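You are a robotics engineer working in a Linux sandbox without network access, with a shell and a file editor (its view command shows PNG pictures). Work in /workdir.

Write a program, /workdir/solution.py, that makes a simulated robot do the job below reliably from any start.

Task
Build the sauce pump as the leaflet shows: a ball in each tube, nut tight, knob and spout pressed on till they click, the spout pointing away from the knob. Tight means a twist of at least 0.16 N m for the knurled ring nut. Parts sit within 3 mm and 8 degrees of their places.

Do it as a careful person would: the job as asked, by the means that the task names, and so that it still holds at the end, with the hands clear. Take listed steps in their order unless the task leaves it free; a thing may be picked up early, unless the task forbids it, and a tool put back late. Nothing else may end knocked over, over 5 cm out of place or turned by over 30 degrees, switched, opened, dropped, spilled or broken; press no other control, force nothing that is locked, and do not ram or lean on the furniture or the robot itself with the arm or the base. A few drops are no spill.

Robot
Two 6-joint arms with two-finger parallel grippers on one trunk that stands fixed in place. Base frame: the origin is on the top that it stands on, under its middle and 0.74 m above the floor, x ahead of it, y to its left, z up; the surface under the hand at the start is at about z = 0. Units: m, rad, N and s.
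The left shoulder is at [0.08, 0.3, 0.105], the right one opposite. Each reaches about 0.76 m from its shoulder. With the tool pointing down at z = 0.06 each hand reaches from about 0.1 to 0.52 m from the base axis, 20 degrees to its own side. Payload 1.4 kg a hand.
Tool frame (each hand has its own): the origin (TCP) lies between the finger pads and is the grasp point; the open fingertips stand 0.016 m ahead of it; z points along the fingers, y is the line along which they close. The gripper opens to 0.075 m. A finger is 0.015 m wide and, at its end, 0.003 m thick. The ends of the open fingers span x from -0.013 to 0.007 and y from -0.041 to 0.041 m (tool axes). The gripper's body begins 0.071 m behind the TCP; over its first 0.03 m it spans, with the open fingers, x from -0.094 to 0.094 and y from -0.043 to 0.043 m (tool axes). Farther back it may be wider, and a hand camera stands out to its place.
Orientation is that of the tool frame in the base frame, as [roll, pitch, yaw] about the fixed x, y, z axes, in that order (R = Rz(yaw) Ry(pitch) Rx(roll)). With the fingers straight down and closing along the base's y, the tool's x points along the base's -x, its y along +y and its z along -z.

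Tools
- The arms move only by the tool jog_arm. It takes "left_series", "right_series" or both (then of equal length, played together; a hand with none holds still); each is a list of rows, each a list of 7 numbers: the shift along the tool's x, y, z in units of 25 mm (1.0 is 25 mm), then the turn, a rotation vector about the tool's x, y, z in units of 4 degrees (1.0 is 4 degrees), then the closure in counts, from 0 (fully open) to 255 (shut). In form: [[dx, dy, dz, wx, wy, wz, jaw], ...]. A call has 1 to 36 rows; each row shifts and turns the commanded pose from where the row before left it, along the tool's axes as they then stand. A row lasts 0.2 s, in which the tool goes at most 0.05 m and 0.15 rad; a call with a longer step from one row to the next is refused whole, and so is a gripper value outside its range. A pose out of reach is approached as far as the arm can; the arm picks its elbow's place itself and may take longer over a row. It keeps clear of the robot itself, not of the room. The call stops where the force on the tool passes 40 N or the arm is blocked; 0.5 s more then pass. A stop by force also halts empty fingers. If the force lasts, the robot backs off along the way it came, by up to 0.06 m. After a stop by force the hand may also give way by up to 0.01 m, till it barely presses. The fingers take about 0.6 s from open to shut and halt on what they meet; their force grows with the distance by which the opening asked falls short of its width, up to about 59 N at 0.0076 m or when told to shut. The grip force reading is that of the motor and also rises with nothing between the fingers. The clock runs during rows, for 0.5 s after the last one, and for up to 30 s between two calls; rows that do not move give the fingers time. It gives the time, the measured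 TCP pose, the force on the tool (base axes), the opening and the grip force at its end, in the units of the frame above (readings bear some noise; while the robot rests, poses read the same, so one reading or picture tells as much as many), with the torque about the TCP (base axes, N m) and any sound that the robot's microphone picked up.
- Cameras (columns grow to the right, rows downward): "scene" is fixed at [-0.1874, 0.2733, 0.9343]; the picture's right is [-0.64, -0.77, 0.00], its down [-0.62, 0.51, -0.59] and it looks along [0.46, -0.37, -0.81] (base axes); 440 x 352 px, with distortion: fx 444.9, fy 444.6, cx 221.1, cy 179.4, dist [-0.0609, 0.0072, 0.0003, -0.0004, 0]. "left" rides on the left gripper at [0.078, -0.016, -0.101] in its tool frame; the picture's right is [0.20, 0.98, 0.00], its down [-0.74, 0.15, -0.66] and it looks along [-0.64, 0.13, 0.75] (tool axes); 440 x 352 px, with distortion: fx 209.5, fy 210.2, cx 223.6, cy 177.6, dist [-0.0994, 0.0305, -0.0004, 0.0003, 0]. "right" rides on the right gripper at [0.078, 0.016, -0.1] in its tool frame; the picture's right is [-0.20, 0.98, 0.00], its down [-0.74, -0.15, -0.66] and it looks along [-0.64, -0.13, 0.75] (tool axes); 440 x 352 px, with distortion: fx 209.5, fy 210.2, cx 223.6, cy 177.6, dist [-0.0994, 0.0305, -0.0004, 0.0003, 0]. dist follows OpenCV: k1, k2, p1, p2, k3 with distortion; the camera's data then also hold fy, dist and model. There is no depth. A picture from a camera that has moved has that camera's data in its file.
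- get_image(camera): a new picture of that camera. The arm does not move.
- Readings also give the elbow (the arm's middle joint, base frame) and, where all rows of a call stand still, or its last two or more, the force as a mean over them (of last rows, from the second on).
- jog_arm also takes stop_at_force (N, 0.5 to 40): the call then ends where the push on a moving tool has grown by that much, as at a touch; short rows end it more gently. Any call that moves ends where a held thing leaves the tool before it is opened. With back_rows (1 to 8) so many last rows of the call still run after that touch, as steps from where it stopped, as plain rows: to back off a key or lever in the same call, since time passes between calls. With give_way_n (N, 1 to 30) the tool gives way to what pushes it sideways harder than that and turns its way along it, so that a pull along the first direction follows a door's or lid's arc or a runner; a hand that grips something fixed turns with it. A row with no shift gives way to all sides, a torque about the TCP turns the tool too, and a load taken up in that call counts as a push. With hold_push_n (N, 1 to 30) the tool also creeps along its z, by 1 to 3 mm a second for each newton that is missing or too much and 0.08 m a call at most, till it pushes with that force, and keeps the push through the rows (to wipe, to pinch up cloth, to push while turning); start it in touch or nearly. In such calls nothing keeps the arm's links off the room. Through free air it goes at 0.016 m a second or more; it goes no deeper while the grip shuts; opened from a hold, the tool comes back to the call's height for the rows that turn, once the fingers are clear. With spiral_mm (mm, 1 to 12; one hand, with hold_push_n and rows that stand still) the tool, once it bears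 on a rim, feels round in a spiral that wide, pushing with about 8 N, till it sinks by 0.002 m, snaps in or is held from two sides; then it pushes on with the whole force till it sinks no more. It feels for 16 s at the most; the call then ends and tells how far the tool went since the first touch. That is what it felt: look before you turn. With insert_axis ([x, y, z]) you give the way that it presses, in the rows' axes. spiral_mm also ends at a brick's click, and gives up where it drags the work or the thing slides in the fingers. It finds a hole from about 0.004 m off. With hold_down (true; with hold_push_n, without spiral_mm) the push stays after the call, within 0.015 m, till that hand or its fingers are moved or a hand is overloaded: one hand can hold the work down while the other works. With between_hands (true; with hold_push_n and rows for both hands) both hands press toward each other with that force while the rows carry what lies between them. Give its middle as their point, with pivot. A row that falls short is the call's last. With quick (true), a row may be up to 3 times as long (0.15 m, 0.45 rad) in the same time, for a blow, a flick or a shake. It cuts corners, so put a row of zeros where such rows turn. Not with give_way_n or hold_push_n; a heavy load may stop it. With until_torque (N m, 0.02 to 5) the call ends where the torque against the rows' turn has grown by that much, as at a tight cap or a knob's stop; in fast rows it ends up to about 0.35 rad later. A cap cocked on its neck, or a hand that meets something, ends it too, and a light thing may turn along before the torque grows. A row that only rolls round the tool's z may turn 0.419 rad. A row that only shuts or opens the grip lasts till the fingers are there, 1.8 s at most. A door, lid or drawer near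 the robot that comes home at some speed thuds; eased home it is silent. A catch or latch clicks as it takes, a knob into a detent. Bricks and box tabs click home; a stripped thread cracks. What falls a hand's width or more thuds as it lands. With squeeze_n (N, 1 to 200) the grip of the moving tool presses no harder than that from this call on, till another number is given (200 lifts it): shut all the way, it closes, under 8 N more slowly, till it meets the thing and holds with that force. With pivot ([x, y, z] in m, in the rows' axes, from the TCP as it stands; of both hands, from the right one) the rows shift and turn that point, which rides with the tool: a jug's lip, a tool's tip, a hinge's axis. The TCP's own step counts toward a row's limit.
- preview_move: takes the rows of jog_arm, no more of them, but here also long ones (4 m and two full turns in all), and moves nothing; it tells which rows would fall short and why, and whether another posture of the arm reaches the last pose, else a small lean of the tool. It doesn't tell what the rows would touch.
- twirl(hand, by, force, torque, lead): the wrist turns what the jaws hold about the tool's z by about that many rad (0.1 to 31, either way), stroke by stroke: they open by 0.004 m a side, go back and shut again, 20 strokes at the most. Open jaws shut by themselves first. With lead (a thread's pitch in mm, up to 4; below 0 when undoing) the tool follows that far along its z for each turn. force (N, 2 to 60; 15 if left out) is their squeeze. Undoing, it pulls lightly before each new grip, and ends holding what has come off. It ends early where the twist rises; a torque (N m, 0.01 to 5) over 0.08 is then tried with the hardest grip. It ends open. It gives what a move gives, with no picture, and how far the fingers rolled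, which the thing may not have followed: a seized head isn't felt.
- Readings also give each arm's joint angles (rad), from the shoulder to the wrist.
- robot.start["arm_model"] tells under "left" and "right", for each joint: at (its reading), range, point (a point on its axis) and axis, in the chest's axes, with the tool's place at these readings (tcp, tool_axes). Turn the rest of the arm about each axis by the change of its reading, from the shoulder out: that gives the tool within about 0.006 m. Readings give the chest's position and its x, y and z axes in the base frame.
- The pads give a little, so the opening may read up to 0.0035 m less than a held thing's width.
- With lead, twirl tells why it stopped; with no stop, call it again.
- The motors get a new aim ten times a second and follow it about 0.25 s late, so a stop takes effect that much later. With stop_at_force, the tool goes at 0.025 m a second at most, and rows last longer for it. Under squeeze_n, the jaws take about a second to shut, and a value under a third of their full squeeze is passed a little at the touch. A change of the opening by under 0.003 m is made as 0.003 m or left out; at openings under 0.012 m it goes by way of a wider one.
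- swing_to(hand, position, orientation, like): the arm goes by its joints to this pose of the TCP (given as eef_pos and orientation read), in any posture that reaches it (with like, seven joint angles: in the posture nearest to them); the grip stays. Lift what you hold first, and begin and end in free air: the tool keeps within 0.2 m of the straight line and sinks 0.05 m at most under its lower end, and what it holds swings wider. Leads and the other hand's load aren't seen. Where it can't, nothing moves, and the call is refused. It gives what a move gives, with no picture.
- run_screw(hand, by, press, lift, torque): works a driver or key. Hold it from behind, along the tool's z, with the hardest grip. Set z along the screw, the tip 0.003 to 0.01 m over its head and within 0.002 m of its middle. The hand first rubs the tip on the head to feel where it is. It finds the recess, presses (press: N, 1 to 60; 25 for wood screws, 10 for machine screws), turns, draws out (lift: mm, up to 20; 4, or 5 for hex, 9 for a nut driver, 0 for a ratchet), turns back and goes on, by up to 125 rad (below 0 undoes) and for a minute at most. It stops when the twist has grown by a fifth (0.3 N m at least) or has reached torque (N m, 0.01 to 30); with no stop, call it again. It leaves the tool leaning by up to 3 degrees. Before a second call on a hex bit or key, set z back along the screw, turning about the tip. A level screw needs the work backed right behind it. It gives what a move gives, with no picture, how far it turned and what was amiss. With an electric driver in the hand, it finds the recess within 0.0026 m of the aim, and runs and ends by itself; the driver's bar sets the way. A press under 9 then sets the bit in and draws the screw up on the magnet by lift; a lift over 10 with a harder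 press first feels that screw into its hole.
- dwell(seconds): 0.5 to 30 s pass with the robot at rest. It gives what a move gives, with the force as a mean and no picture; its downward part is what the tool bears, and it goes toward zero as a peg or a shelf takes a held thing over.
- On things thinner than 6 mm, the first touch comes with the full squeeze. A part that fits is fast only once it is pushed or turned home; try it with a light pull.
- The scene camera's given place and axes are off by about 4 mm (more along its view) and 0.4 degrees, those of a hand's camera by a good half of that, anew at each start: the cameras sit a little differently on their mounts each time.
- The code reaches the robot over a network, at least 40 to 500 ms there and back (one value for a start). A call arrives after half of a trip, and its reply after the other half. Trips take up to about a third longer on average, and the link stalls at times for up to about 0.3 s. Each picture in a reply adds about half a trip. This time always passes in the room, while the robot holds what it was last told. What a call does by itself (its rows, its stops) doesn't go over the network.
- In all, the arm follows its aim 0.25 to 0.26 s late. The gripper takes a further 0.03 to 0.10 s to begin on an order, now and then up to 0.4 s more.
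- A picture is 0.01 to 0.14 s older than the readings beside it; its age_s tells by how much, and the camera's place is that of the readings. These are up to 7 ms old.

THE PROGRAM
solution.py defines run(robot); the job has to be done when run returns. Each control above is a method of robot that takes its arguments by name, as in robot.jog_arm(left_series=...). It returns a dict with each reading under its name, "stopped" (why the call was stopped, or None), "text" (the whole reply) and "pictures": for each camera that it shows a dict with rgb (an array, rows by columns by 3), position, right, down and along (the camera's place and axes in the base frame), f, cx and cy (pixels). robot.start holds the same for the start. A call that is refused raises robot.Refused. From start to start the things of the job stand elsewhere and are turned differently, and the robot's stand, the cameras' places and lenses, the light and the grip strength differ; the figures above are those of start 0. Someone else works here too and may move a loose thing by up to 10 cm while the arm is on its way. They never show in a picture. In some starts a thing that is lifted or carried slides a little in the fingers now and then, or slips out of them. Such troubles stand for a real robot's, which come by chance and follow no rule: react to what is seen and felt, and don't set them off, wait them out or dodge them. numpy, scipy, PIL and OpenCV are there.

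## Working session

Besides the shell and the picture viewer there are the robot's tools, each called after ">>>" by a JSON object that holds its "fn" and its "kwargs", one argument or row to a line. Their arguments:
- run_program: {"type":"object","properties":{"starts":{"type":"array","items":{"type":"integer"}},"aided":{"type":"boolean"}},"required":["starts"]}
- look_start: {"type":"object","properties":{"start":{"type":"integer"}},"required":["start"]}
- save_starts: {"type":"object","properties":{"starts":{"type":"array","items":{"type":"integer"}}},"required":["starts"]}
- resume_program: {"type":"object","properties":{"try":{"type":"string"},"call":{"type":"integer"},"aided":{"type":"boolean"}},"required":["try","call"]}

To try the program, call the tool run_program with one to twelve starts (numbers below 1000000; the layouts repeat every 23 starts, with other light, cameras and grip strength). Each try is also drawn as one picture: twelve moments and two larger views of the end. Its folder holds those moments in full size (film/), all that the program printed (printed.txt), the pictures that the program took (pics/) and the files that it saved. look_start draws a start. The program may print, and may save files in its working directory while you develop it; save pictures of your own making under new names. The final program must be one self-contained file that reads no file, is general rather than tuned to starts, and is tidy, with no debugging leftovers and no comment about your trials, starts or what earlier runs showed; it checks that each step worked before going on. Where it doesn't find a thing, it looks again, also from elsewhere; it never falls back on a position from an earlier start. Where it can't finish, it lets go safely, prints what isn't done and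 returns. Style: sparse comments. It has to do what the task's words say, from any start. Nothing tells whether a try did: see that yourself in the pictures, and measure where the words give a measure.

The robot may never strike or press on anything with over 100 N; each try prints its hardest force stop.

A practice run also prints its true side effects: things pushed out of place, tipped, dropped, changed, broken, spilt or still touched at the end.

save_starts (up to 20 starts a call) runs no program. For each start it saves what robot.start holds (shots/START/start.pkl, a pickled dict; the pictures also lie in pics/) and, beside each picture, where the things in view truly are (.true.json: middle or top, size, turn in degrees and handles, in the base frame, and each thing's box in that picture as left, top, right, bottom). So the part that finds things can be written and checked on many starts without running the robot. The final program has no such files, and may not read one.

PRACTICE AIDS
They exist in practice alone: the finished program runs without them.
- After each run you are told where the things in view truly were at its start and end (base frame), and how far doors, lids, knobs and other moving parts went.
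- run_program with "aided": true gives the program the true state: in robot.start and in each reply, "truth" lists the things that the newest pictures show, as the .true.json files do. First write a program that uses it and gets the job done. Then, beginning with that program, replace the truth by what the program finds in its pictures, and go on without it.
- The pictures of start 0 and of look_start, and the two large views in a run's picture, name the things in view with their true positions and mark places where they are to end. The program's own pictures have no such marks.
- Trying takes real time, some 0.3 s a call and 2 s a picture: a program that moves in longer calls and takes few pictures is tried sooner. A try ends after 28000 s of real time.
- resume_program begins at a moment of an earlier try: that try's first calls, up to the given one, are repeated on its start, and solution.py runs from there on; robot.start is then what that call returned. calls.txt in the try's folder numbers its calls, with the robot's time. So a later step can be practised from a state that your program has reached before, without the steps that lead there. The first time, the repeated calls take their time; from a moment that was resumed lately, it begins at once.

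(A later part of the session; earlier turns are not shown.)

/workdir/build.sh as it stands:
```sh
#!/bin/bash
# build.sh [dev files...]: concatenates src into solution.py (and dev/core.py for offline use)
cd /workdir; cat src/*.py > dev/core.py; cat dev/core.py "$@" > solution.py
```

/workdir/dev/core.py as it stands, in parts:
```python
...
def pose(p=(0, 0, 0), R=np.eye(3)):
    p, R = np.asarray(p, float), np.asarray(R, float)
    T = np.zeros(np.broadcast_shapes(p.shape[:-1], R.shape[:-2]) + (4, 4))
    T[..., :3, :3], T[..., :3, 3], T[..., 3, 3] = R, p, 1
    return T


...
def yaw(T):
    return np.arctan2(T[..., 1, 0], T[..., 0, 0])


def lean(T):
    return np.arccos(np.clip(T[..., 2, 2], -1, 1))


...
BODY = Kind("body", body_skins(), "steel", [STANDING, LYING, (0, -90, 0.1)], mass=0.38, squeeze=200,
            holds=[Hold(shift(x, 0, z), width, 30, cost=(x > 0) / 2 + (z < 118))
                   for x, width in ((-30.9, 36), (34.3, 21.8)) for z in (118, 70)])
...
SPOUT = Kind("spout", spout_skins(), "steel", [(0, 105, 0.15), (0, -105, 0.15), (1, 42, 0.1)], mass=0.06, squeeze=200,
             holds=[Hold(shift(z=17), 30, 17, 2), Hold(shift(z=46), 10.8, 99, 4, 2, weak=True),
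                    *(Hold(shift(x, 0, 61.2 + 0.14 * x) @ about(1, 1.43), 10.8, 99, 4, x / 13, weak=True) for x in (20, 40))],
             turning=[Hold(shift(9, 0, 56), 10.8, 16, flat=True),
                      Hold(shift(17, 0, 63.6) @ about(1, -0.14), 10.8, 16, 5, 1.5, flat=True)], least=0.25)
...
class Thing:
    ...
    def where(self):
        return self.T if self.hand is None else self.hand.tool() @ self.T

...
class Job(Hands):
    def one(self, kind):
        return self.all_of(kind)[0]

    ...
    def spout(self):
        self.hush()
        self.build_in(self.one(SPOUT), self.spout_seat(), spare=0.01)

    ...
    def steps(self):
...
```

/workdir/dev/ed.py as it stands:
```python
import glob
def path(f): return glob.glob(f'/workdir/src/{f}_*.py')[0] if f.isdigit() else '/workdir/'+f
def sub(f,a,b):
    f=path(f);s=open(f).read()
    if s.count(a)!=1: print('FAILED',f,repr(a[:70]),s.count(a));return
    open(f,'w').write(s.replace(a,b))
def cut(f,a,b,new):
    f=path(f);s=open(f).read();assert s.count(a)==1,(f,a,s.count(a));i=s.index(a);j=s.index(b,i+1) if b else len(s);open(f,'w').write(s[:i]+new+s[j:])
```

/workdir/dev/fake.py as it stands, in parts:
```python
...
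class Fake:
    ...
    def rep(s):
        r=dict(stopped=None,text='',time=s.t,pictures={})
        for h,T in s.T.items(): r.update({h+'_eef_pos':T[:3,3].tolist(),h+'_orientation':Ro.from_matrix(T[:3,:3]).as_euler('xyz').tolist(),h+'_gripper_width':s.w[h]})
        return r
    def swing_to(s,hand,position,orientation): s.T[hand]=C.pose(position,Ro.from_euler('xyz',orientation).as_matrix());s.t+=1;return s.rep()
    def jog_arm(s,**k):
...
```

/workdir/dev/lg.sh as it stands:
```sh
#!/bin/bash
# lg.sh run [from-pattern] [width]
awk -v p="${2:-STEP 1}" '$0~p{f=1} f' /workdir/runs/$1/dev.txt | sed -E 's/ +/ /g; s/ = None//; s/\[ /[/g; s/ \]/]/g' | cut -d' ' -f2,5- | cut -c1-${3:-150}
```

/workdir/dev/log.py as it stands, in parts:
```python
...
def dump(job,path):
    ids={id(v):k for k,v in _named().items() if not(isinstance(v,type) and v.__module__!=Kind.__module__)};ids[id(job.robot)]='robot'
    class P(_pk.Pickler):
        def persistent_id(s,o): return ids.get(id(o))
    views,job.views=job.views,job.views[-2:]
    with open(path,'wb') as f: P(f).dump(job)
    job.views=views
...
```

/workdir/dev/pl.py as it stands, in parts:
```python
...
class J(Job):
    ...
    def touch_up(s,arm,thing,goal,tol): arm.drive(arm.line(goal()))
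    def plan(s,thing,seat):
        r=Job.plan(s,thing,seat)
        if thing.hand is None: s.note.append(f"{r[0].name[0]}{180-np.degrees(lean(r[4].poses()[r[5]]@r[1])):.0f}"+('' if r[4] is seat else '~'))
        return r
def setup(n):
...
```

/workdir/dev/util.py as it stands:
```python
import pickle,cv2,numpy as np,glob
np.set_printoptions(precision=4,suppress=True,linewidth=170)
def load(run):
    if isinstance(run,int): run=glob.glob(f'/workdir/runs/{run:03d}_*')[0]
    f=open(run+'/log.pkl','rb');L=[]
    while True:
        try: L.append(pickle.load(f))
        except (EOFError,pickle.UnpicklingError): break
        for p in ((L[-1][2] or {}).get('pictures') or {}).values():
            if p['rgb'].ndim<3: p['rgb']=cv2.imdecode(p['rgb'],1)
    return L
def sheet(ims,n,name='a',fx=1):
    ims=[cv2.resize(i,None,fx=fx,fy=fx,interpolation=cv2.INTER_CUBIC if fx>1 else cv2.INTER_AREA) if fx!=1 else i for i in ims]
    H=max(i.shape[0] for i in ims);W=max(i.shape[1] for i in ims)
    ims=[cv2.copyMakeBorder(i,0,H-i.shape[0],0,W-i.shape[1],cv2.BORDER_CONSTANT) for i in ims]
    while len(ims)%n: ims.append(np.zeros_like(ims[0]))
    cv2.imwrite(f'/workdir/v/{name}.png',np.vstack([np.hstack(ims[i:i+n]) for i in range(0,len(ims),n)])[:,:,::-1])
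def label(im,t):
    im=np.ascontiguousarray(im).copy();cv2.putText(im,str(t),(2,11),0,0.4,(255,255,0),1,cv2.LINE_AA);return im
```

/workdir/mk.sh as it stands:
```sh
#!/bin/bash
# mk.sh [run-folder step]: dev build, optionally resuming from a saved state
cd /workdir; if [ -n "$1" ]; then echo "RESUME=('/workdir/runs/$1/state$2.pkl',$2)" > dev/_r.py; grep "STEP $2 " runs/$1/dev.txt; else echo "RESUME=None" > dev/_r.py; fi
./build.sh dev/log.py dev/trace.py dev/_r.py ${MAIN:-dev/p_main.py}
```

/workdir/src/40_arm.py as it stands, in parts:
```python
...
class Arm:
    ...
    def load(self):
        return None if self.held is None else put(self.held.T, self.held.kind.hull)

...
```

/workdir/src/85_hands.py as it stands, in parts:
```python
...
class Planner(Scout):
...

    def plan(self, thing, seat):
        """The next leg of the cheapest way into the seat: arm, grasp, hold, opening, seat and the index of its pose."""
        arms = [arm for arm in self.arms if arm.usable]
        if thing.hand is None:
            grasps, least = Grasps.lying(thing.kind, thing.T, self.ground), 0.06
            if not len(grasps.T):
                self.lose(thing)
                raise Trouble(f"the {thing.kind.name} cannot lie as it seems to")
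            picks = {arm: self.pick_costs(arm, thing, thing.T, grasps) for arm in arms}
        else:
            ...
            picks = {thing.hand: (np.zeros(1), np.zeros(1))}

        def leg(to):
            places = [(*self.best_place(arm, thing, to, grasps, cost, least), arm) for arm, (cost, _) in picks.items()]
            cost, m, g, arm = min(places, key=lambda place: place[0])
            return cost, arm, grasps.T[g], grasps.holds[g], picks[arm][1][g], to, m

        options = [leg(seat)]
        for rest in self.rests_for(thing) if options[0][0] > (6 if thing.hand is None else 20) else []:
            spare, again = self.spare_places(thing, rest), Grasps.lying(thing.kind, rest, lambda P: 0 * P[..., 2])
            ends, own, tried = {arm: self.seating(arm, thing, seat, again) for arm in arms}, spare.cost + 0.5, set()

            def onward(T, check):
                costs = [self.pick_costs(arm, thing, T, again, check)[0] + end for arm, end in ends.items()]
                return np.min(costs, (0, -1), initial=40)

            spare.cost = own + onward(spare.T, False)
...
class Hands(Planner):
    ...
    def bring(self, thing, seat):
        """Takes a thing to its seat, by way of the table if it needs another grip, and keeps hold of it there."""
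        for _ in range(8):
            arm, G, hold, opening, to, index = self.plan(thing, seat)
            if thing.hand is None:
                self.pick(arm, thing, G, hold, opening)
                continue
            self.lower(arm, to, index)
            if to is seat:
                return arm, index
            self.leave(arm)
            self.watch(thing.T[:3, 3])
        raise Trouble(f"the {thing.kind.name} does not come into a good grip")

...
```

```bash
cd /workdir; sed -i "s/h+'_gripper_width':s.w\[h\]})/h+'_gripper_width':s.w[h],h+'_wrist_torque':[0,0,0],h+'_joint angles':[0]*7})/; s/def swing_to(s,hand,position,orientation)/def swing_to(s,hand,position,orientation,like=None)/" dev/fake.py; ./build.sh; (dev/py pl.py 0 2 4 6 8 10 12 14 16 18 20 22 > /tmp/p1.txt 2>&1 &); timeout 570 dev/py pl.py 1 3 5 7 9 11 13 15 17 19 21 > /tmp/p2.txt 2>&1; cat /tmp/p1.txt /tmp/p2.txt | cut -c1-250
```

```text
0 bod:r22 bal:r15 bal:r15 spr:r75 plu:r30 lid:l35 nut:r30 nut:R-90r12 fir:r22 sec:r22 kno:r22 kno:R0r24 spo:r75 spo:R-10l24F han: 44
2 bod:l52 bal:l22 bal:? spr:l38 plu:l45 lid:Dl57[0.032 0.007 0.012][ 0.14  1.32  0.57  0.26  1.48 -1.63],Dl37[0.032 0.006 0.012][ 0.06  1.15  0.64  0.7   1.52 -1.64],l20~,l35 nut:l38 nut:R-90l30 fir:l38 sec:l38 kno:l38 kno:R-0l30 spo:l75 spo:P130l30,
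4 bod:r30 bal:? bal:? spr:r15 plu:r30 lid:l0~,l35 nut:r30 nut:R-90r12 fir:r22 sec:r22 kno:r22 kno:R0r24 spo:r75 spo:R-20l30F han: 42
6 bod:r30 bal:? bal:? spr:r22 plu:l30 lid:l35 nut:l30 nut:R-90r12 fir:r30 sec:r30 kno:r30 kno:R-0l30 spo:r15~,l75 spo:R-10l31F han: 50
8 bod:r22 bal:r15 bal:? spr:r22 plu:r30 lid:l5~,l35 nut:r22 nut:R-90r12 fir:r22 sec:r22 kno:r22 kno:R0r24 spo:r53 spo:P60r30,R0l24F han: 49
10 bod:r30 bal:r15 bal:? spr:r22 plu:r30 lid:l35 nut:r23 nut:R-90r18 fir:r38 sec:r23 kno:r23 kno:R0r24 spo:r38 spo:P130l30,R0l24F han: 34
12 bod:r22 bal:r8 bal:? spr:r15 plu:r30 lid:l45 nut:r23 nut:R-90r12 fir:r23 sec:r23 kno:r23 kno:R-0r24 spo:r22~,r60 spo:P110r15,R0r18P han: 62
14 bod:r22 bal:r15 bal:r8 spr:r30 plu:r22 lid:l5~,l35 nut:r23 nut:R-90r12 fir:r23 sec:r23 kno:r23 kno:R-0r24 spo:r75 spo:R-10l24F han: 67
16 bod:r15~,r22 bal:r8 bal:r8 spr:r22 plu:r30 lid:l10~,l30 nut:r30 nut:R-90r12 fir:r30 sec:? kno:r30 kno:R0r30 spo:r30~,l75 spo:P60r15,R0r18F han: 77
18 bod:l38 bal:r15 bal:? spr:r22 plu:r22 lid:r30 nut:r23 nut:R-90r12 fir:r23 sec:r23 kno:r23 kno:R-0r24 spo:r60 spo:P50l30,R-0r18F han: 34
1 bod:l30 bal:r8 bal:? spr:r15 plu:r22 lid:l5~,r25 nut:l22~ nut:R-90r12 fir:r23 sec:r23 kno:r23 kno:R-0r24 spo:r60 spo:P130r30,R-0r18F han: 69
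3 bod:r22 bal:r15 bal:? spr:r22 plu:r30 lid:l30 nut:r22 nut:R-90r12 fir:r22 sec:r22 kno:r22 kno:R0r24 spo:r23 spo:P130l30,R-0l24F han: 32
5 bod:r22 bal:r22 bal:r8 spr:r15 plu:r22 lid:l45 nut:r23 nut:R-90r12 fir:r30 sec:r23 kno:r23 kno:R0r24 spo:r16~,r75 spo:R-10l36F han: 61
7 bod:l38 bal:r8 bal:? spr:r22 plu:r30 lid:l5~,r20 nut:r23 nut:R-90r12 fir:r30 sec:r38 kno:r23 kno:R-0r24 spo:r68 spo:P90r15,R0r18F han: 66
9 bod:r30 bal:r8 bal:r8 spr:r22 plu:r30 lid:l15~,r35 nut:r22 nut:R-90r12 fir:r22 sec:r22 kno:r22 kno:R0r24 spo:r38 spo:P-90r15,R-0r18F han: 62
11 bod:r22 bal:r15 bal:? spr:r22 plu:r22 lid:l0~,l35 nut:r23 nut:R-90r12 fir:r23 sec:r23 kno:r23 kno:R-0r24 spo:r60 spo:P130r30,R-0r18P han: 48
13 bod:l30 bal:r8 bal:r15 spr:r22 plu:r30 lid:l5~,r25 nut:r23 nut:R-90r12 fir:r38 sec:r23 kno:r23 kno:R-0r24 spo:r7~,r7~,r15~,r15~,!spout does not come into a good grip spo:P-157r15,R0r0F han: 115
15 bod:r22 bal:r8 bal:r22 spr:r22 plu:r22 lid:l15~,r25 nut:r23 nut:R-90r12 fir:r23 sec:r23 kno:r23 kno:R-0r24 spo:r53 spo:P120l30,R0r18F han: 56
```

```bash
cd /workdir; pkill -f pl.py; grep "^2 " /tmp/p1.txt; cat > dev/pl2.py <<'E'
from pl import *
import core
n=int(sys.argv[1]);steps=[int(a) for a in sys.argv[2].split(',')]
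j=setup(n)
for k,(name,step) in enumerate(j.steps()):
    if k==0: continue
    if k==steps[0]: break
    try: step()
    except (ValueError,IndexError): pass
dump(j,f'/tmp/dry{n}.pkl') if 0 else None
import copy
sp=j.one(SPOUT);print('spout',sp.T[:3,3].round(3),np.degrees(lean(sp.T)).round(),np.degrees(yaw(sp.T)).round(),'body',j.one(BODY).T[:3,3].round(3),np.degrees(yaw(j.one(BODY).T)).round())
bp=Job.best_place
def best_place(s,arm,thing,seat,grasps,extra,least=.06):
    r=bp(s,arm,thing,seat,grasps,extra,least);print('   ',arm.name,'seat' if seat.base else 'spare',len(grasps.T),round(r[0],2));return r
J.best_place=best_place
pl=J.plan
def plan(s,t,seat):
    print('plan',t.hand and t.hand.name,t.where()[:3,3].round(3),np.degrees(lean(t.where())).round(),np.degrees(yaw(t.where())).round());return pl(s,t,seat)
J.plan=plan
try: j.spout()
except Trouble as e: print(e)
E
timeout 500 dev/py pl2.py 13 13 2>&1 | awk '/^plan/{if(s)print s; s=$0; next}{gsub(/ +/," "); s=s";"$0}END{print s}' | cut -c1-420
```

```text
2 bod:l52 bal:l22 bal:? spr:l38 plu:l45 lid:Dl57[0.032 0.007 0.012][ 0.14  1.32  0.57  0.26  1.48 -1.63],Dl37[0.032 0.006 0.012][ 0.06  1.15  0.64  0.7   1.52 -1.64],l20~,l35 nut:l38 nut:R-90l30 fir:l38 sec:l38 kno:l38 kno:R-0l30 spo:l75 spo:P130l30,R-0r42F han: 53
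;spout [ 0.38 -0.152 0.024] 106.0 -41.0 body [ 0.259 -0.068 0.008] -132.0
plan None [ 0.38  -0.152  0.024] 106.0 -41.0; left seat 321 inf; right seat 321 inf; left spare 321 9.07; right spare 321 6.62; left spare 321 9.07; right spare 321 6.62; left spare 321 9.07; right spare 321 6.77; left spare 321 9.07; right spare 321 6.92; left spare 321 9.07; right spare 321 7.01; left spare 321 9.07; right spare 321 7.06; left spare 321 9.07; right spare 321 7.2
plan right [ 0.38  -0.152  0.054] 106.0 -41.0; right seat 1 inf; right spare 1 6.2; right spare 1 6.23; right spare 1 6.26; right spare 1 6.36; right spare 1 6.38; right spare 1 6.41; right spare 1 6.45
plan None [ 0.304 -0.498  0.023] 105.0 -46.0; left seat 316 inf; right seat 316 6.38; left spare 316 inf; right spare 316 6.57; left spare 316 inf; right spare 316 6.57; left spare 316 inf; right spare 316 6.59; left spare 316 inf; right spare 316 6.62; left spare 316 inf; right spare 316 6.83; left spare 316 inf; right spare 316 7.14; left spare 316 inf; right spare 316 7.32
plan right [ 0.304 -0.498  0.053] 105.0 -46.0; right seat 1 5.46
```

```bash
cd /workdir; dev/py - <<'E'
from ed import *
sub('85','''    def plan(self, thing, seat):
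        """The next leg of the cheapest way into the seat: arm, grasp, hold, opening, seat and the index of its pose."""''',
'''    def plan(self, thing, seat, bearable):
        """The next leg of the way into the seat: arm, grasp, hold, opening, seat and the index of its pose.

        A change of grip on the table is weighed only where the direct way costs more than is bearable.
        """''')
sub('85','options[0][0] > (6 if thing.hand is None else 20) else','options[0][0] > bearable else')
sub('85','''        for _ in range(8):
            arm, G, hold, opening, to, index = self.plan(thing, seat)''','''        for legs in range(8):
            arm, G, hold, opening, to, index = self.plan(thing, seat, 6 + legs if thing.hand is None else 20)''')
sub('dev/pl.py','''def plan(s,thing,seat):
        r=Job.plan(s,thing,seat)''','''def plan(s,thing,seat,b):
        r=Job.plan(s,thing,seat,b)''')
sub('dev/pl2.py','def plan(s,t,seat):','def plan(s,t,seat,b):');sub('dev/pl2.py','pl(s,t,seat)','pl(s,t,seat,b)')
E
cat dev/trace.py | head -60; ./mk.sh; python3 -c "
for l in (6,11,2,16,13,1,17,19,20,21,22,5): print(l, [s for s in range(230,253) if s%23==l])"
```

```text
_out=None;_R=None;_depth=[0]
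def say(*a):
    global _out
    if _out is None: _out=open('dev.txt','w')
    print(f'{_R.n:4d} {_R.t:6.1f} {_time.process_time():5.1f}',' '*_depth[0],*a,file=_out,flush=True)
def _nm(o):
    if isinstance(o,Thing): return o.kind.name
    if isinstance(o,(Kind,Arm)): return o.name
    if isinstance(o,(float,np.floating)): return f'{o:.3f}'
    if isinstance(o,(int,bool,np.bool_,np.integer,str)) or o is None: return str(o)
    if isinstance(o,tuple): return '('+' '.join(map(_nm,o))+')'
    if isinstance(o,np.ndarray) and o.shape==(4,4): return f'T{(o[:3,3]*1000).round(1)}l{np.degrees(lean(o)):.0f}y{np.degrees(yaw(o)):.0f}'
    if isinstance(o,Seat): return 'seat' if o.base else 'spare'
    return '.'
def _wrap(cls,name,after=None,enter=False):
    f=getattr(cls,name)
    def g(s,*a,**k):
        if enter: say('>',name,*map(_nm,a))
        _depth[0]+=1
        try: r=f(s,*a,**k)
        except Trouble as e:
            _depth[0]-=1
            if not getattr(e,'told',0): say('!!',name,e);e.told=1
            raise
        _depth[0]-=1
        if not enter or r is not None: say(name,*map(_nm,a),'=',_nm(r),*(after(s,r,*a) if after else ()))
        return r
    setattr(cls,name,g)
_sup={};_fit=fit
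def fit(items,S):
    r=_fit(items,S)
    for it,x,s,l in zip(items,r[0],r[3],r[4]): _sup[it[1]]=(s,l,size(x[:3])*1000,r[5])
    return r
_obs=Belief.observe
def _observe(s,view,things,sure=0):
    _sup.clear();r=_obs(s,view,things,sure)
    if not sure: view.note=getattr(view,'note','')+' '+' '.join(f"{t.kind.name[:4]}{'+' if ok else '-'}{_sup[t.kind.shape][0]*100:.0f}"+(f'/{_sup[t.kind.shape][2]:.1f}mm' if len(things)==1 else '') for t,ok in r.items())
    if not hasattr(view,'n'): view.n=_R.n
    _pk.dump((view.n,view.T,[(t.kind.name,t.where()) for t in s.things],view.free.shape),_shots);_shots.flush()
    return r
Belief.observe=_observe
_wrap(Scout,"look",lambda s,r,*a:[getattr(s.views[-1],'note',''),f'P{s.share(s.views[-1],s.pump())[0]*100:.0f}',*(['held',_nm(a[0].held.T)] if a[0].held else [])])
_wrap(Scout,'best_guess');_wrap(Belief,'calibrate',lambda s,r,V:[round(sum(v.found for v in V)),sum(v.found>0 for v in V),len(V)]);_wrap(Planner,'plan',lambda s,r,*a:[_nm(r[1])])
_wrap(Arm,'reach',lambda s,r,T,*a:['miss',(gap(s.tool(),T)[:3]*1000).round(1),'bias',(s.bias*1000).round()])
_wrap(Arm,'set_jaw',lambda s,r,*a:['w',round(s.width*1000,1)])
_wrap(Hands,'height');_wrap(Hands,'stroke');_wrap(Hands,'wiggle');_wrap(Job,'tube_holds');_wrap(Planner,'round_grip',lambda s,r,*a:[_nm(r[2][0]),len(r[2]),r[1].cost] if r[0] else []);_wrap(Hands,'swivel');_wrap(Job,'peer',enter=True);_wrap(Scout,'look_over',enter=True)
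for _n in ('inspect','swing','draw_near'): _wrap(Job,_n,enter=True)
for _n in ('locate','pick','lower','sink','release','press'):
    if hasattr(Hands,_n): _wrap(Hands,_n,enter=True)
_rf=Belief.refit
def _refit(s,view,things,*a,**k):
    b=s.share(view,things)[0];T=things[0].T;r=_rf(s,view,things,*a,**k)
    if r: say('REFIT',things[0].kind.name,f'{b:.2f}>{s.share(view,things)[0]:.2f}',(gap(T,things[0].T)*[1000,1000,1000,57,57,57]).round(1))
    _pk.dump((view.n if hasattr(view,'n') else _R.n,view.T,[(t.kind.name,t.where()) for t in s.things],view.free.shape),_shots)
    return r
Belief.refit=_refit
_read=Arm.read
def _rd(s,reply):
    _read(s,reply)
6 [236]
11 [241]
2 [232]
16 [246]
13 [243]
1 [231]
17 [247]
19 [249]
20 [250]
21 [251]
22 [252]
5 [235]
```

>>> {"fn": "run_program", "kwargs": {
  "starts": [231,232,233,234,236,238,241,243,246,249,251,252],
  "aided": true
}}

```text
start 231: the program ran to its end; ended at 800 s after 352 calls; force stops 0; side effects: none; picture: runs/035_start231/film.png
truly, at the start (base frame, m): sauce crock middle [0.19, -0.102, 0.055], turned 50.0 degrees; pump body middle [0.305, 0.081, 0.065], turned -131.0 degrees; valve ball middle [0.349, -0.37, 0.017], turned 20.0 degrees; pump spring middle [0.224, -0.308, 0.025], turned 148.0 degrees; plunger middle [0.311, -0.005, 0.058], turned -42.0 degrees; pump lid middle [0.276, 0.254, 0.009], turned -22.0 degrees; portion collar middle [0.557, -0.436, 0.007], turned 0.0 degrees; portion collar middle [0.478, -0.4, 0.007], turned -137.0 degrees; knurled ring nut middle [0.101, -0.012, 0.012], turned 134.0 degrees; pump knob middle [0.524, -0.301, 0.016], turned -75.0 degrees; pump spout middle [0.524, -0.566, 0.013], turned -133.0 degrees; parts board middle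 [0.364, -0.368, 0.014], turned -77.0 degrees
truly, at the end (base frame, m): sauce crock middle [0.191, -0.102, 0.055], turned 50.0 degrees; pump body middle [0.191, -0.103, 0.073], turned -130.0 degrees; plunger middle [0.211, -0.079, 0.148], turned -61.0 degrees; pump lid middle [0.192, -0.104, 0.119], turned -131.0 degrees; portion collar middle [0.557, -0.436, 0.007], turned 0.0 degrees; portion collar middle [0.478, -0.4, 0.007], turned -137.0 degrees; knurled ring nut middle [0.101, -0.011, 0.012], turned 135.0 degrees; pump knob middle [0.524, -0.301, 0.016], turned -75.0 degrees; pump spout middle [0.524, -0.566, 0.013], turned -133.0 degrees; parts board middle [0.364, -0.369, 0.014], turned -76.0 degrees
failed nut on
cpu 163 calls 352 ['7:left arm fell short', '7:left arm fell short', '7:left arm fell short', '7:left arm fell short', '7:left hand meets something', '7:left arm fell short', '7:left hand meets something', '7:left arm fell short']

start 232: the program ran to its end; ended at 341 s after 131 calls; force stops 0; side effects: none; picture: runs/035_start232/film.png
truly, at the start (base frame, m): sauce crock middle [0.491, 0.14, 0.055], turned -137.0 degrees; pump body middle [0.688, 0.406, 0.065], turned -103.0 degrees; valve ball middle [0.346, 0.283, 0.007], turned 72.0 degrees; pump spring middle [0.158, 0.259, 0.025], turned -152.0 degrees; plunger middle [0.639, 0.244, 0.058], turned 164.0 degrees; pump lid middle [0.824, 0.197, 0.009], turned 120.0 degrees; portion collar middle [0.325, -0.044, 0.007], turned -8.0 degrees; portion collar middle [0.375, 0.214, 0.007], turned 76.0 degrees; knurled ring nut middle [0.486, 0.305, 0.012], turned -125.0 degrees; pump knob middle [0.368, 0.011, 0.016], turned -135.0 degrees; pump spout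 middle [0.245, 0.311, 0.013], turned -150.0 degrees; parts board middle [0.217, 0.067, 0.014], turned -158.0 degrees; leaflet middle [0.543, -0.142, 0.133], turned -165.0 degrees
truly, at the end (base frame, m): sauce crock middle [0.491, 0.14, 0.055], turned -137.0 degrees; pump body middle [0.489, 0.139, 0.073], turned -138.0 degrees; valve ball middle [0.079, -0.009, 0.007], turned -112.0 degrees; pump spring middle [0.158, 0.259, 0.025], turned -152.0 degrees; plunger middle [0.639, 0.244, 0.058], turned 164.0 degrees; pump lid middle [0.824, 0.197, 0.009], turned 120.0 degrees; portion collar middle [0.325, -0.044, 0.007], turned -8.0 degrees; portion collar middle [0.375, 0.214, 0.007], turned 76.0 degrees; knurled ring nut middle [0.486, 0.305, 0.012], turned -125.0 degrees; pump knob middle [0.368, 0.011, 0.016], turned -135.0 degrees; pump spout middle [0.245, 0.311, 0.013], turned -150.0 degrees; parts board middle [0.217, 0.067, 0.014], turned -158.0 degrees; leaflet middle [0.543, -0.142, 0.133], turned -165.0 degrees
failed ball in the small tube
cpu 84 calls 131 ['3:and can take the ball to its place', '3:and can take the ball to its place', '3:and can take the ball to its place', '3:and can take the ball to its place', '3:and can take the ball to its place', '3:and can take the ball to its place', '3:and can take the ball to its place', '3:and can take the ball to its place']

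start 233: the program ran to its end; ended at 1113 s after 566 calls; force stops 0; side effects: none; picture: runs/035_start233/film.png
truly, at the start (base frame, m): sauce crock middle [0.32, -0.086, 0.055], turned -69.0 degrees; pump body middle [0.187, 0.0, 0.065], turned -154.0 degrees; valve ball middle [0.382, -0.311, 0.017], turned -142.0 degrees; pump spring middle [0.51, -0.461, 0.025], turned -92.0 degrees; plunger middle [0.365, 0.1, 0.058], turned -94.0 degrees; pump lid middle [0.387, 0.268, 0.009], turned -149.0 degrees; portion collar middle [0.467, -0.436, 0.017], turned -119.0 degrees; portion collar middle [0.463, -0.201, 0.007], turned -155.0 degrees; knurled ring nut middle [0.238, 0.136, 0.012], turned 45.0 degrees; pump knob middle [0.527, -0.237, 0.016], turned -50.0 degrees; pump spout middle [0.296, -0.361, 0.025], turned 159.0 degrees; parts board middle [0.393, -0.361, 0.014], turned -78.0 degrees; leaflet middle [0.637, -0.023, 0.133], turned -75.0 degrees
truly, at the end (base frame, m): sauce crock middle [0.32, -0.086, 0.055], turned -69.0 degrees; pump body middle [0.32, -0.086, 0.073], turned 109.0 degrees; plunger middle [0.33, -0.115, 0.148], turned -111.0 degrees; pump lid middle [0.32, -0.086, 0.119], turned 110.0 degrees; portion collar middle [0.329, -0.115, 0.166], turned -12.0 degrees; portion collar middle [0.33, -0.115, 0.153], turned -143.0 degrees; knurled ring nut middle [0.33, -0.115, 0.134], turned 18.0 degrees; pump knob middle [0.33, -0.115, 0.209], turned -23.0 degrees; pump spout middle [0.298, -0.023, 0.158], turned 109.0 degrees; parts board middle [0.392, -0.362, 0.014], turned -79.0 degrees
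cpu 123 calls 566 []

start 234: the program ran to its end; ended at 1662 s after 767 calls; force stops 0; side effects: none; picture: runs/035_start234/film.png
truly, at the start (base frame, m): sauce crock middle [0.338, -0.092, 0.055], turned -93.0 degrees; pump body middle [0.242, 0.153, 0.065], turned 47.0 degrees; pump spring middle [0.234, -0.198, 0.025], turned 24.0 degrees; plunger middle [0.372, 0.101, 0.058], turned -39.0 degrees; pump lid middle [0.367, 0.275, 0.009], turned 66.0 degrees; portion collar middle [0.212, -0.317, 0.007], turned -89.0 degrees; portion collar middle [0.333, -0.257, 0.007], turned -65.0 degrees; knurled ring nut middle [0.285, 0.037, 0.012], turned 42.0 degrees; pump knob middle [0.494, -0.201, 0.016], turned -84.0 degrees; pump spout middle [0.486, -0.353, 0.015], turned -172.0 degrees; parts board middle [0.435, -0.395, 0.014], turned -84.0 degrees; leaflet middle [0.639, -0.025, 0.133], turned -74.0 degrees
truly, at the end (base frame, m): sauce crock middle [0.338, -0.092, 0.055], turned -93.0 degrees; pump body middle [0.338, -0.093, 0.073], turned 86.0 degrees; plunger middle [0.335, -0.124, 0.148], turned -62.0 degrees; pump lid middle [0.338, -0.095, 0.119], turned 87.0 degrees; portion collar middle [0.335, -0.123, 0.153], turned -126.0 degrees; portion collar middle [0.335, -0.123, 0.166], turned -37.0 degrees; knurled ring nut middle [0.336, -0.124, 0.134], turned 162.0 degrees; pump knob middle [0.335, -0.124, 0.209], turned -72.0 degrees; pump spout middle [0.343, -0.027, 0.158], turned 86.0 degrees; parts board middle [0.435, -0.395, 0.014], turned -84.0 degrees
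cpu 141 calls 767 []

start 236: the program ran to its end; ended at 1401 s after 720 calls; force stops 0; side effects: none; picture: runs/035_start236/film.png
truly, at the start (base frame, m): sauce crock middle [0.141, -0.14, 0.055], turned -28.0 degrees; pump body middle [0.213, -0.024, 0.065], turned -10.0 degrees; pump spring middle [0.537, -0.35, 0.025], turned 178.0 degrees; plunger middle [0.337, 0.028, 0.058], turned -61.0 degrees; pump lid middle [0.405, 0.231, 0.009], turned -61.0 degrees; portion collar middle [0.214, -0.526, 0.007], turned -28.0 degrees; portion collar middle [0.373, -0.289, 0.007], turned -7.0 degrees; knurled ring nut middle [0.142, 0.075, 0.012], turned -138.0 degrees; pump knob middle [0.334, -0.183, 0.016], turned 39.0 degrees; pump spout middle [0.353, -0.448, 0.016], turned -64.0 degrees; parts board middle [0.458, -0.448, 0.014], turned -67.0 degrees; leaflet middle [0.627, -0.126, 0.133], turned -74.0 degrees
truly, at the end (base frame, m): sauce crock middle [0.141, -0.14, 0.055], turned -28.0 degrees; plunger middle [0.116, -0.125, 0.148], turned -43.0 degrees; pump lid middle [0.143, -0.14, 0.119], turned -29.0 degrees; portion collar middle [0.116, -0.126, 0.153], turned 40.0 degrees; portion collar middle [0.116, -0.126, 0.166], turned 76.0 degrees; knurled ring nut middle [0.116, -0.125, 0.134], turned -130.0 degrees; pump knob middle [0.116, -0.125, 0.209], turned 79.0 degrees; pump spout middle [0.201, -0.172, 0.158], turned -29.0 degrees; parts board middle [0.458, -0.448, 0.014], turned -67.0 degrees
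cpu 165 calls 720 ['6:left arm fell short', '9:fingers missed the collar']

start 238: the program ran to its end; ended at 1316 s after 603 calls; force stops 0; side effects: none; picture: runs/035_start238/film.png
truly, at the start (base frame, m): sauce crock middle [0.359, -0.099, 0.055], turned -75.0 degrees; pump body middle [0.098, 0.045, 0.065], turned 148.0 degrees; valve ball middle [0.37, -0.479, 0.007], turned 117.0 degrees; pump spring middle [0.31, -0.323, 0.035], turned -93.0 degrees; plunger middle [0.323, 0.118, 0.058], turned -52.0 degrees; pump lid middle [0.354, 0.324, 0.009], turned 27.0 degrees; portion collar middle [0.349, -0.393, 0.017], turned -78.0 degrees; portion collar middle [0.524, -0.355, 0.007], turned 9.0 degrees; knurled ring nut middle [0.298, 0.04, 0.012], turned -151.0 degrees; pump knob middle [0.481, -0.192, 0.016], turned -50.0 degrees; pump spout middle [0.249, -0.309, 0.018], turned -120.0 degrees; parts board middle [0.322, -0.319, 0.014], turned -53.0 degrees; leaflet middle [0.637, -0.023, 0.133], turned -75.0 degrees
truly, at the end (base frame, m): sauce crock middle [0.359, -0.099, 0.055], turned -75.0 degrees; pump body middle [0.358, -0.098, 0.073], turned 104.0 degrees; plunger middle [0.366, -0.129, 0.148], turned -74.0 degrees; pump lid middle [0.36, -0.099, 0.119], turned 104.0 degrees; portion collar middle [0.366, -0.129, 0.166], turned 32.0 degrees; portion collar middle [0.366, -0.128, 0.153], turned 48.0 degrees; knurled ring nut middle [0.366, -0.128, 0.134], turned -148.0 degrees; pump knob middle [0.366, -0.129, 0.209], turned -76.0 degrees; pump spout middle [0.343, -0.034, 0.158], turned 102.0 degrees; parts board middle [0.338, -0.32, 0.014], turned -54.0 degrees
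cpu 144 calls 603 ['10:spout has moved', '13:board has moved']

start 241: the program ran to its end; ended at 1326 s after 658 calls; force stops 0; side effects: none; picture: runs/035_start241/film.png
truly, at the start (base frame, m): sauce crock middle [0.306, -0.118, 0.055], turned 134.0 degrees; pump body middle [0.135, -0.007, 0.065], turned -31.0 degrees; valve ball middle [0.199, -0.123, 0.007], turned 164.0 degrees; valve ball middle [0.454, -0.286, 0.017], turned -130.0 degrees; pump spring middle [0.372, -0.503, 0.025], turned -125.0 degrees; plunger middle [0.295, 0.098, 0.058], turned -52.0 degrees; pump lid middle [0.297, 0.295, 0.009], turned -152.0 degrees; portion collar middle [0.595, -0.306, 0.007], turned 127.0 degrees; portion collar middle [0.568, -0.455, 0.017], turned -85.0 degrees; knurled ring nut middle [0.204, 0.098, 0.012], turned 25.0 degrees; pump knob middle [0.294, -0.281, 0.016], turned 62.0 degrees; pump spout middle [0.213, -0.366, 0.013], turned -177.0 degrees; parts board middle [0.492, -0.383, 0.014], turned -57.0 degrees; leaflet middle [0.637, -0.03, 0.133], turned -73.0 degrees
truly, at the end (base frame, m): sauce crock middle [0.306, -0.118, 0.055], turned 134.0 degrees; pump body middle [0.307, -0.12, 0.073], turned -48.0 degrees; plunger middle [0.287, -0.096, 0.148], turned -66.0 degrees; pump lid middle [0.306, -0.119, 0.119], turned -49.0 degrees; portion collar middle [0.287, -0.097, 0.153], turned 177.0 degrees; portion collar middle [0.287, -0.096, 0.166], turned -37.0 degrees; knurled ring nut middle [0.286, -0.097, 0.134], turned 2.0 degrees; pump knob middle [0.287, -0.096, 0.209], turned 111.0 degrees; pump spout middle [0.351, -0.169, 0.158], turned -48.0 degrees; parts board middle [0.492, -0.382, 0.014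], turned -58.0 degrees
cpu 138 calls 658 ['13:spout has moved']

start 243: the program ran to its end; ended at 1283 s after 649 calls; force stops 0; side effects: none; picture: runs/035_start243/film.png
truly, at the start (base frame, m): sauce crock middle [0.259, -0.068, 0.055], turned 48.0 degrees; pump body middle [0.246, 0.116, 0.065], turned -135.0 degrees; valve ball middle [0.246, -0.431, 0.007], turned 173.0 degrees; valve ball middle [0.481, -0.466, 0.017], turned 49.0 degrees; pump spring middle [0.165, -0.326, 0.025], turned 124.0 degrees; plunger middle [0.335, 0.052, 0.058], turned -67.0 degrees; pump lid middle [0.321, 0.278, 0.009], turned 111.0 degrees; portion collar middle [0.278, -0.392, 0.013], turned -119.0 degrees; portion collar middle [0.332, -0.513, 0.007], turned -47.0 degrees; knurled ring nut middle [0.12, 0.073, 0.012], turned 26.0 degrees; pump knob middle [0.254, -0.263, 0.016], turned -108.0 degrees; pump spout middle [0.381, -0.2, 0.013], turned -41.0 degrees; parts board middle [0.392, -0.4, 0.014], turned -46.0 degrees; leaflet middle [0.637, -0.023, 0.133], turned -75.0 degrees
truly, at the end (base frame, m): sauce crock middle [0.259, -0.068, 0.055], turned 48.0 degrees; pump lid middle [0.261, -0.066, 0.119], turned -133.0 degrees; portion collar middle [0.281, -0.045, 0.166], turned 59.0 degrees; knurled ring nut middle [0.281, -0.044, 0.134], turned -24.0 degrees; pump knob middle [0.281, -0.045, 0.209], turned -135.0 degrees; pump spout middle [0.215, -0.115, 0.158], turned -133.0 degrees; parts board middle [0.392, -0.4, 0.014], turned -46.0 degrees
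cpu 188 calls 649 []

start 246: the program ran to its end; ended at 1739 s after 798 calls; force stops 0; side effects: none; picture: runs/035_start246/film.png
truly, at the start (base frame, m): sauce crock middle [0.18, -0.136, 0.055], turned -93.0 degrees; pump body middle [0.261, 0.0, 0.065], turned -68.0 degrees; valve ball middle [0.395, -0.156, 0.007], turned -17.0 degrees; valve ball middle [0.396, -0.392, 0.017], turned -165.0 degrees; pump spring middle [0.227, -0.397, 0.025], turned 118.0 degrees; plunger middle [0.357, 0.025, 0.058], turned -86.0 degrees; pump lid middle [0.383, 0.189, 0.009], turned 32.0 degrees; portion collar middle [0.538, -0.354, 0.007], turned 106.0 degrees; knurled ring nut middle [0.21, 0.127, 0.012], turned 69.0 degrees; pump knob middle [0.314, -0.207, 0.016], turned 76.0 degrees; pump spout middle [0.478, -0.457, 0.015], turned -88.0 degrees; parts board middle [0.411, -0.464, 0.014], turned -71.0 degrees; leaflet middle [0.637, -0.093, 0.133], turned -75.0 degrees
truly, at the end (base frame, m): sauce crock middle [0.18, -0.136, 0.055], turned -93.0 degrees; pump body middle [0.181, -0.134, 0.073], turned 87.0 degrees; plunger middle [0.179, -0.165, 0.148], turned -93.0 degrees; pump lid middle [0.18, -0.136, 0.119], turned 87.0 degrees; portion collar middle [0.179, -0.165, 0.166], turned 176.0 degrees; portion collar middle [0.179, -0.165, 0.153], turned -179.0 degrees; knurled ring nut middle [0.179, -0.165, 0.134], turned 40.0 degrees; pump knob middle [0.179, -0.165, 0.209], turned 95.0 degrees; pump spout middle [0.185, -0.068, 0.158], turned 86.0 degrees; parts board middle [0.411, -0.464, 0.014], turned -71.0 degrees
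cpu 209 calls 798 ['10:e is no room to grip the collar', '10:right hand meets something', '10:collar has moved', '10:collar has moved']

start 249: the program ran to its end; ended at 1322 s after 655 calls; force stops 0; side effects: none; picture: runs/035_start249/film.png
truly, at the start (base frame, m): sauce crock middle [0.172, -0.026, 0.055], turned -58.0 degrees; pump body middle [0.266, -0.183, 0.065], turned -156.0 degrees; valve ball middle [0.471, -0.238, 0.007], turned 16.0 degrees; valve ball middle [0.466, -0.271, 0.017], turned 140.0 degrees; plunger middle [0.314, 0.111, 0.058], turned -91.0 degrees; pump lid middle [0.42, 0.24, 0.009], turned -95.0 degrees; portion collar middle [0.288, -0.358, 0.007], turned -5.0 degrees; portion collar middle [0.502, -0.381, 0.017], turned 143.0 degrees; knurled ring nut middle [0.255, 0.2, 0.012], turned -173.0 degrees; pump knob middle [0.363, -0.239, 0.016], turned -106.0 degrees; pump spout middle [0.514, -0.521, 0.016], turned 45.0 degrees; parts board middle [0.471, -0.391, 0.014], turned -69.0 degrees; leaflet middle [0.637, -0.023, 0.133], turned -75.0 degrees
truly, at the end (base frame, m): sauce crock middle [0.171, -0.026, 0.055], turned -58.0 degrees; plunger middle [0.156, 0.001, 0.148], turned -126.0 degrees; pump lid middle [0.171, -0.026, 0.119], turned -59.0 degrees; portion collar middle [0.156, 0.001, 0.153], turned 91.0 degrees; portion collar middle [0.155, 0.001, 0.166], turned -85.0 degrees; knurled ring nut middle [0.156, 0.001, 0.134], turned -158.0 degrees; pump knob middle [0.156, 0.001, 0.209], turned -32.0 degrees; pump spout middle [0.204, -0.083, 0.158], turned -60.0 degrees; parts board middle [0.471, -0.391, 0.014], turned -69.0 degrees
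cpu 131 calls 655 []

start 251: the program ran to its end; ended at 1219 s after 650 calls; force stops 0; side effects: none; picture: runs/035_start251/film.png
truly, at the start (base frame, m): sauce crock middle [0.276, -0.091, 0.055], turned -135.0 degrees; pump body middle [0.212, 0.139, 0.065], turned -37.0 degrees; valve ball middle [0.573, -0.282, 0.007], turned -23.0 degrees; valve ball middle [0.367, -0.524, 0.007], turned 88.0 degrees; pump spring middle [0.234, 0.023, 0.025], turned -145.0 degrees; plunger middle [0.287, 0.048, 0.058], turned -53.0 degrees; pump lid middle [0.358, 0.229, 0.009], turned 122.0 degrees; portion collar middle [0.297, -0.344, 0.007], turned 171.0 degrees; portion collar middle [0.401, -0.455, 0.013], turned -18.0 degrees; knurled ring nut middle [0.122, -0.007, 0.012], turned 160.0 degrees; pump knob middle [0.312, -0.245, 0.016], turned -21.0 degrees; pump spout middle [0.398, -0.363, 0.03], turned 151.0 degrees; parts board middle [0.449, -0.375, 0.014], turned -66.0 degrees; leaflet middle [0.637, -0.023, 0.133], turned -75.0 degrees
truly, at the end (base frame, m): sauce crock middle [0.276, -0.091, 0.055], turned -135.0 degrees; pump body middle [0.277, -0.091, 0.073], turned 43.0 degrees; plunger middle [0.254, -0.112, 0.148], turned -73.0 degrees; pump lid middle [0.276, -0.092, 0.119], turned 45.0 degrees; portion collar middle [0.254, -0.112, 0.153], turned 158.0 degrees; portion collar middle [0.254, -0.112, 0.166], turned 146.0 degrees; knurled ring nut middle [0.254, -0.112, 0.134], turned -116.0 degrees; pump knob middle [0.254, -0.112, 0.209], turned 39.0 degrees; pump spout middle [0.324, -0.045, 0.158], turned 44.0 degrees; parts board middle [0.449, -0.375, 0.014], turned -66.0 degrees
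cpu 141 calls 650 ['9:knob has moved']

start 252: the program ran to its end; ended at 1307 s after 670 calls; force stops 0; side effects: none; picture: runs/035_start252/film.png
truly, at the start (base frame, m): sauce crock middle [0.245, -0.175, 0.055], turned -146.0 degrees; pump body middle [0.319, -0.024, 0.065], turned 137.0 degrees; valve ball middle [0.387, -0.442, 0.007], turned 53.0 degrees; pump spring middle [0.425, -0.339, 0.035], turned -21.0 degrees; plunger middle [0.325, 0.105, 0.058], turned -75.0 degrees; pump lid middle [0.351, 0.262, 0.009], turned 120.0 degrees; portion collar middle [0.552, -0.301, 0.007], turned 38.0 degrees; knurled ring nut middle [0.237, 0.131, 0.012], turned 120.0 degrees; pump knob middle [0.524, -0.23, 0.016], turned -75.0 degrees; pump spout middle [0.403, -0.402, 0.025], turned 147.0 degrees; parts board middle [0.465, -0.378, 0.014], turned -66.0 degrees; leaflet middle [0.637, -0.023, 0.133], turned -75.0 degrees
truly, at the end (base frame, m): sauce crock middle [0.253, -0.244, 0.055], turned -142.0 degrees; pump lid middle [0.253, -0.244, 0.119], turned 36.0 degrees; portion collar middle [0.229, -0.262, 0.166], turned 38.0 degrees; knurled ring nut middle [0.229, -0.262, 0.134], turned 66.0 degrees; pump knob middle [0.228, -0.261, 0.209], turned -74.0 degrees; pump spout middle [0.307, -0.205, 0.158], turned 36.0 degrees; parts board middle [0.465, -0.378, 0.014], turned -66.0 degrees
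cpu 158 calls 670 []
```

```bash
cd /workdir; dev/lg.sh 035_start231 "STEP 7" 170 | head -70; dev/py - <<'E'
from rp import *
L=load('/workdir/runs/035_start231')
for i,(n,k,r) in enumerate(L):
    if r.get('stopped') or 'out of reach' in r.get('text',''):
        print(i,n,len(k.get('left_series',[])),r['stopped'],[l for l in r['text'].splitlines() if 'reach' in l or 'clear' in l][:2],np.round(r['left_joint angles'],2),np.round(r['left_eef_pos'],3),np.round(r['left_ft_force']))
E
```

```text
277 ==== STEP 7 nut on
280 plan nut seat 6 = (left T[-4.1 1.1 18.1]l158y165 . 0.060 spare 30) T[-4.1 1.1 18.1]l158y165
280 > pick left nut T[-4.1 1.1 18.1]l158y165 . 0.060
283 look left nut = True croc+49 nut+66/1.5mm P49
285 reach T[113.9 -9.9 38.7]l157y19 0.002 miss [0.2 1.3 -0.5] bias [-0. -1. -5. 4. -1. -2.]
286 REFIT nut 0.59>0.77 [-0.4 0.5 -0. -0.1 0.1 -0.]
286 look left nut = True croc+36 nut+59/1.0mm P36
287 !! reach the left arm fell short
287 TROUBLE the left arm fell short
290 plan nut seat 6 = (left T[-4.1 1.1 18.1]l158y165 . 0.060 spare 142) T[-4.1 1.1 18.1]l158y165
290 > pick left nut T[-4.1 1.1 18.1]l158y165 . 0.060
292 look left nut = True croc+45 nut+73/0.3mm P45
296 reach T[113.8 -9.1 38.5]l157y19 0.002 miss [-0. -0.4 0.1] bias [1. -1. -6. -1. 0. 0.]
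297 look left nut = True croc+46 nut+77/0.1mm P46
298 !! reach the left arm fell short
298 TROUBLE the left arm fell short
300 plan nut seat 6 = (left T[-4.1 1.1 18.1]l158y165 . 0.060 spare 33) T[-4.1 1.1 18.1]l158y165
300 > pick left nut T[-4.1 1.1 18.1]l158y165 . 0.060
302 look left nut = True croc+43 nut+76/0.1mm P43
303 reach T[113.8 -9. 38.5]l156y19 0.002 miss [-0.4 -0.2 1.1] bias [0. 0. 0. 0. 0. 0.]
304 look left nut = True croc+45 nut+77/0.2mm P45
305 !! reach the left arm fell short
305 TROUBLE the left arm fell short
307 plan nut seat 6 = (left T[-4.1 1.1 18.1]l158y165 . 0.060 spare 122) T[-4.1 1.1 18.1]l158y165
307 > pick left nut T[-4.1 1.1 18.1]l158y165 . 0.060
309 look left nut = True croc+44 nut+70/0.3mm P44
312 reach T[113.9 -8.9 38.4]l156y19 0.002 miss [0.4 1.3 1.1] bias [2. -1. -6. 2. 0. 0.]
313 look left nut = True croc+47 nut+75/0.4mm P47
314 reach T[113.9 -8.9 38.4]l156y19 0.002 miss [0.1 1.1 0.4] bias [2. -1. -6. 2. 0. 0.]
315 REFIT nut 0.68>0.77 [-0.3 0.4 -0. -0. 0. 0.]
315 look left nut = True croc+40 nut+68/0.3mm P40
316 !! reach the left arm fell short
316 TROUBLE the left arm fell short
318 plan nut seat 6 = (left T[3.3 -0.9 18.]l165y-15 . 0.055 spare 91) T[3.3 -0.9 18.]l165y-15
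318 > pick left nut T[3.3 -0.9 18.]l165y-15 . 0.055
321 REFIT nut 0.44>0.60 [0.5 -0.6 0.1 -0. -0.1 0.]
321 look left nut = True croc+54 nut+44/0.9mm P54
322 reach T[93.8 -16.2 39.8]l166y-161 0.002 miss [1.1 -0.2 -0.9] bias [0. 0. 0. 0. 0. 0.]
323 look left nut = True croc+52 nut+56/0.6mm P52
325 !! reach the left hand meets something
325 TROUBLE the left hand meets something
326 plan nut seat 6 = (left T[-4.1 1.1 18.1]l158y165 . 0.068 spare 119) T[-4.1 1.1 18.1]l158y165
326 > pick left nut T[-4.1 1.1 18.1]l158y165 . 0.068
329 REFIT nut 0.59>0.74 [-0.5 0.6 -0. -0. 0.1 -0.]
329 look left nut = True croc+45 nut+59/0.7mm P45
331 reach T[113.8 -8.2 38.6]l156y19 0.002 miss [-0.3 0.8 1.1] bias [-1. 6. -2. -7. -1. -3.]
332 look left nut = True croc+41 nut+70/0.8mm P41
333 !! reach the left arm fell short
333 TROUBLE the left arm fell short
335 plan nut seat 6 = (left T[3.3 -0.9 18.]l165y-15 . 0.055 spare 48) T[3.3 -0.9 18.]l165y-15
335 > pick left nut T[3.3 -0.9 18.]l165y-15 . 0.055
338 look left nut = True croc+83 lid+58 nut+56/0.5mm P69
340 reach T[92.5 -15.2 39.7]l166y-161 0.002 miss [-0.5 -0.4 1.8] bias [-1. -1. -4. 1. 2. -1.]
341 REFIT nut 0.31>0.63 [1. -0.7 0.1 0. -0.1 0.]
341 look left nut = True croc+69 nut+31/0.5mm P69
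343 !! reach the left hand meets something
343 TROUBLE the left hand meets something
344 plan nut seat 6 = (left T[-4.1 1.1 18.1]l158y165 . 0.060 spare 42) T[-4.1 1.1 18.1]l158y165
344 > pick left nut T[-4.1 1.1 18.1]l158y165 . 0.060
347 look left nut = True croc+37 nut+70/0.8mm P37
350 reach T[113.8 -8.7 38.7]l156y19 0.002 miss [1.2 -0.5 -0.] bias [2. -1. -5. 0. -1. 2.]
351 REFIT nut 0.44>0.75 [-0.9 0.9 -0.1 -0. 0.1 -0.]
351 look left nut = True croc+44 nut+44/0.7mm P44
352 !! reach the left arm fell short
352 TROUBLE the left arm fell short
287 jog_arm 10 None ["left hand out of reach, approached as far as the arm can: row 3 (row 3: the arm would meet the robot's body; short by 0.01 m and 0.017 rad)"] [ 1.36  0.22  0.    2.    0.89  1.18 -1.45] [ 0.104 -0.011  0.02 ] [0. 4. 2.]
298 jog_arm 10 None ["left hand out of reach, approached as far as the arm can: row 3 (row 3: the arm would meet the robot's body; short by 0.01 m and 0.017 rad)"] [ 1.36  0.21  0.    2.    0.88  1.18 -1.44] [ 0.103 -0.012  0.02 ] [1. 1. 3.]
305 jog_arm 10 None ["left hand out of reach, approached as far as the arm can: row 3 (row 3: the arm would meet the robot's body; short by 0.006 m and 0.017 rad)"] [ 1.35  0.21  0.    2.    0.89  1.18 -1.45] [ 0.105 -0.008  0.02 ] [1. 3. 7.]
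316 jog_arm 10 None ["left hand out of reach, approached as far as the arm can: row 3 (row 3: the arm would meet the robot's body; short by 0.01 m and 0.017 rad)"] [ 1.35  0.21  0.    2.    0.89  1.17 -1.46] [ 0.103 -0.009  0.02 ] [ 2. -2.  2.]
333 jog_arm 10 None ["left hand out of reach, approached as far as the arm can: row 3 (row 3: the arm would meet the robot's body; short by 0.011 m and 0.035 rad)"] [ 1.35  0.21  0.    2.01  0.88  1.18 -1.46] [ 0.105 -0.01   0.02 ] [0. 3. 3.]
352 jog_arm 10 None ["left hand out of reach, approached as far as the arm can: row 3 (row 3: the arm would meet the robot's body; short by 0.013 m and 0.035 rad)"] [ 1.36  0.2   0.    2.    0.89  1.18 -1.45] [ 0.103 -0.011  0.023] [1. 0. 2.]
```

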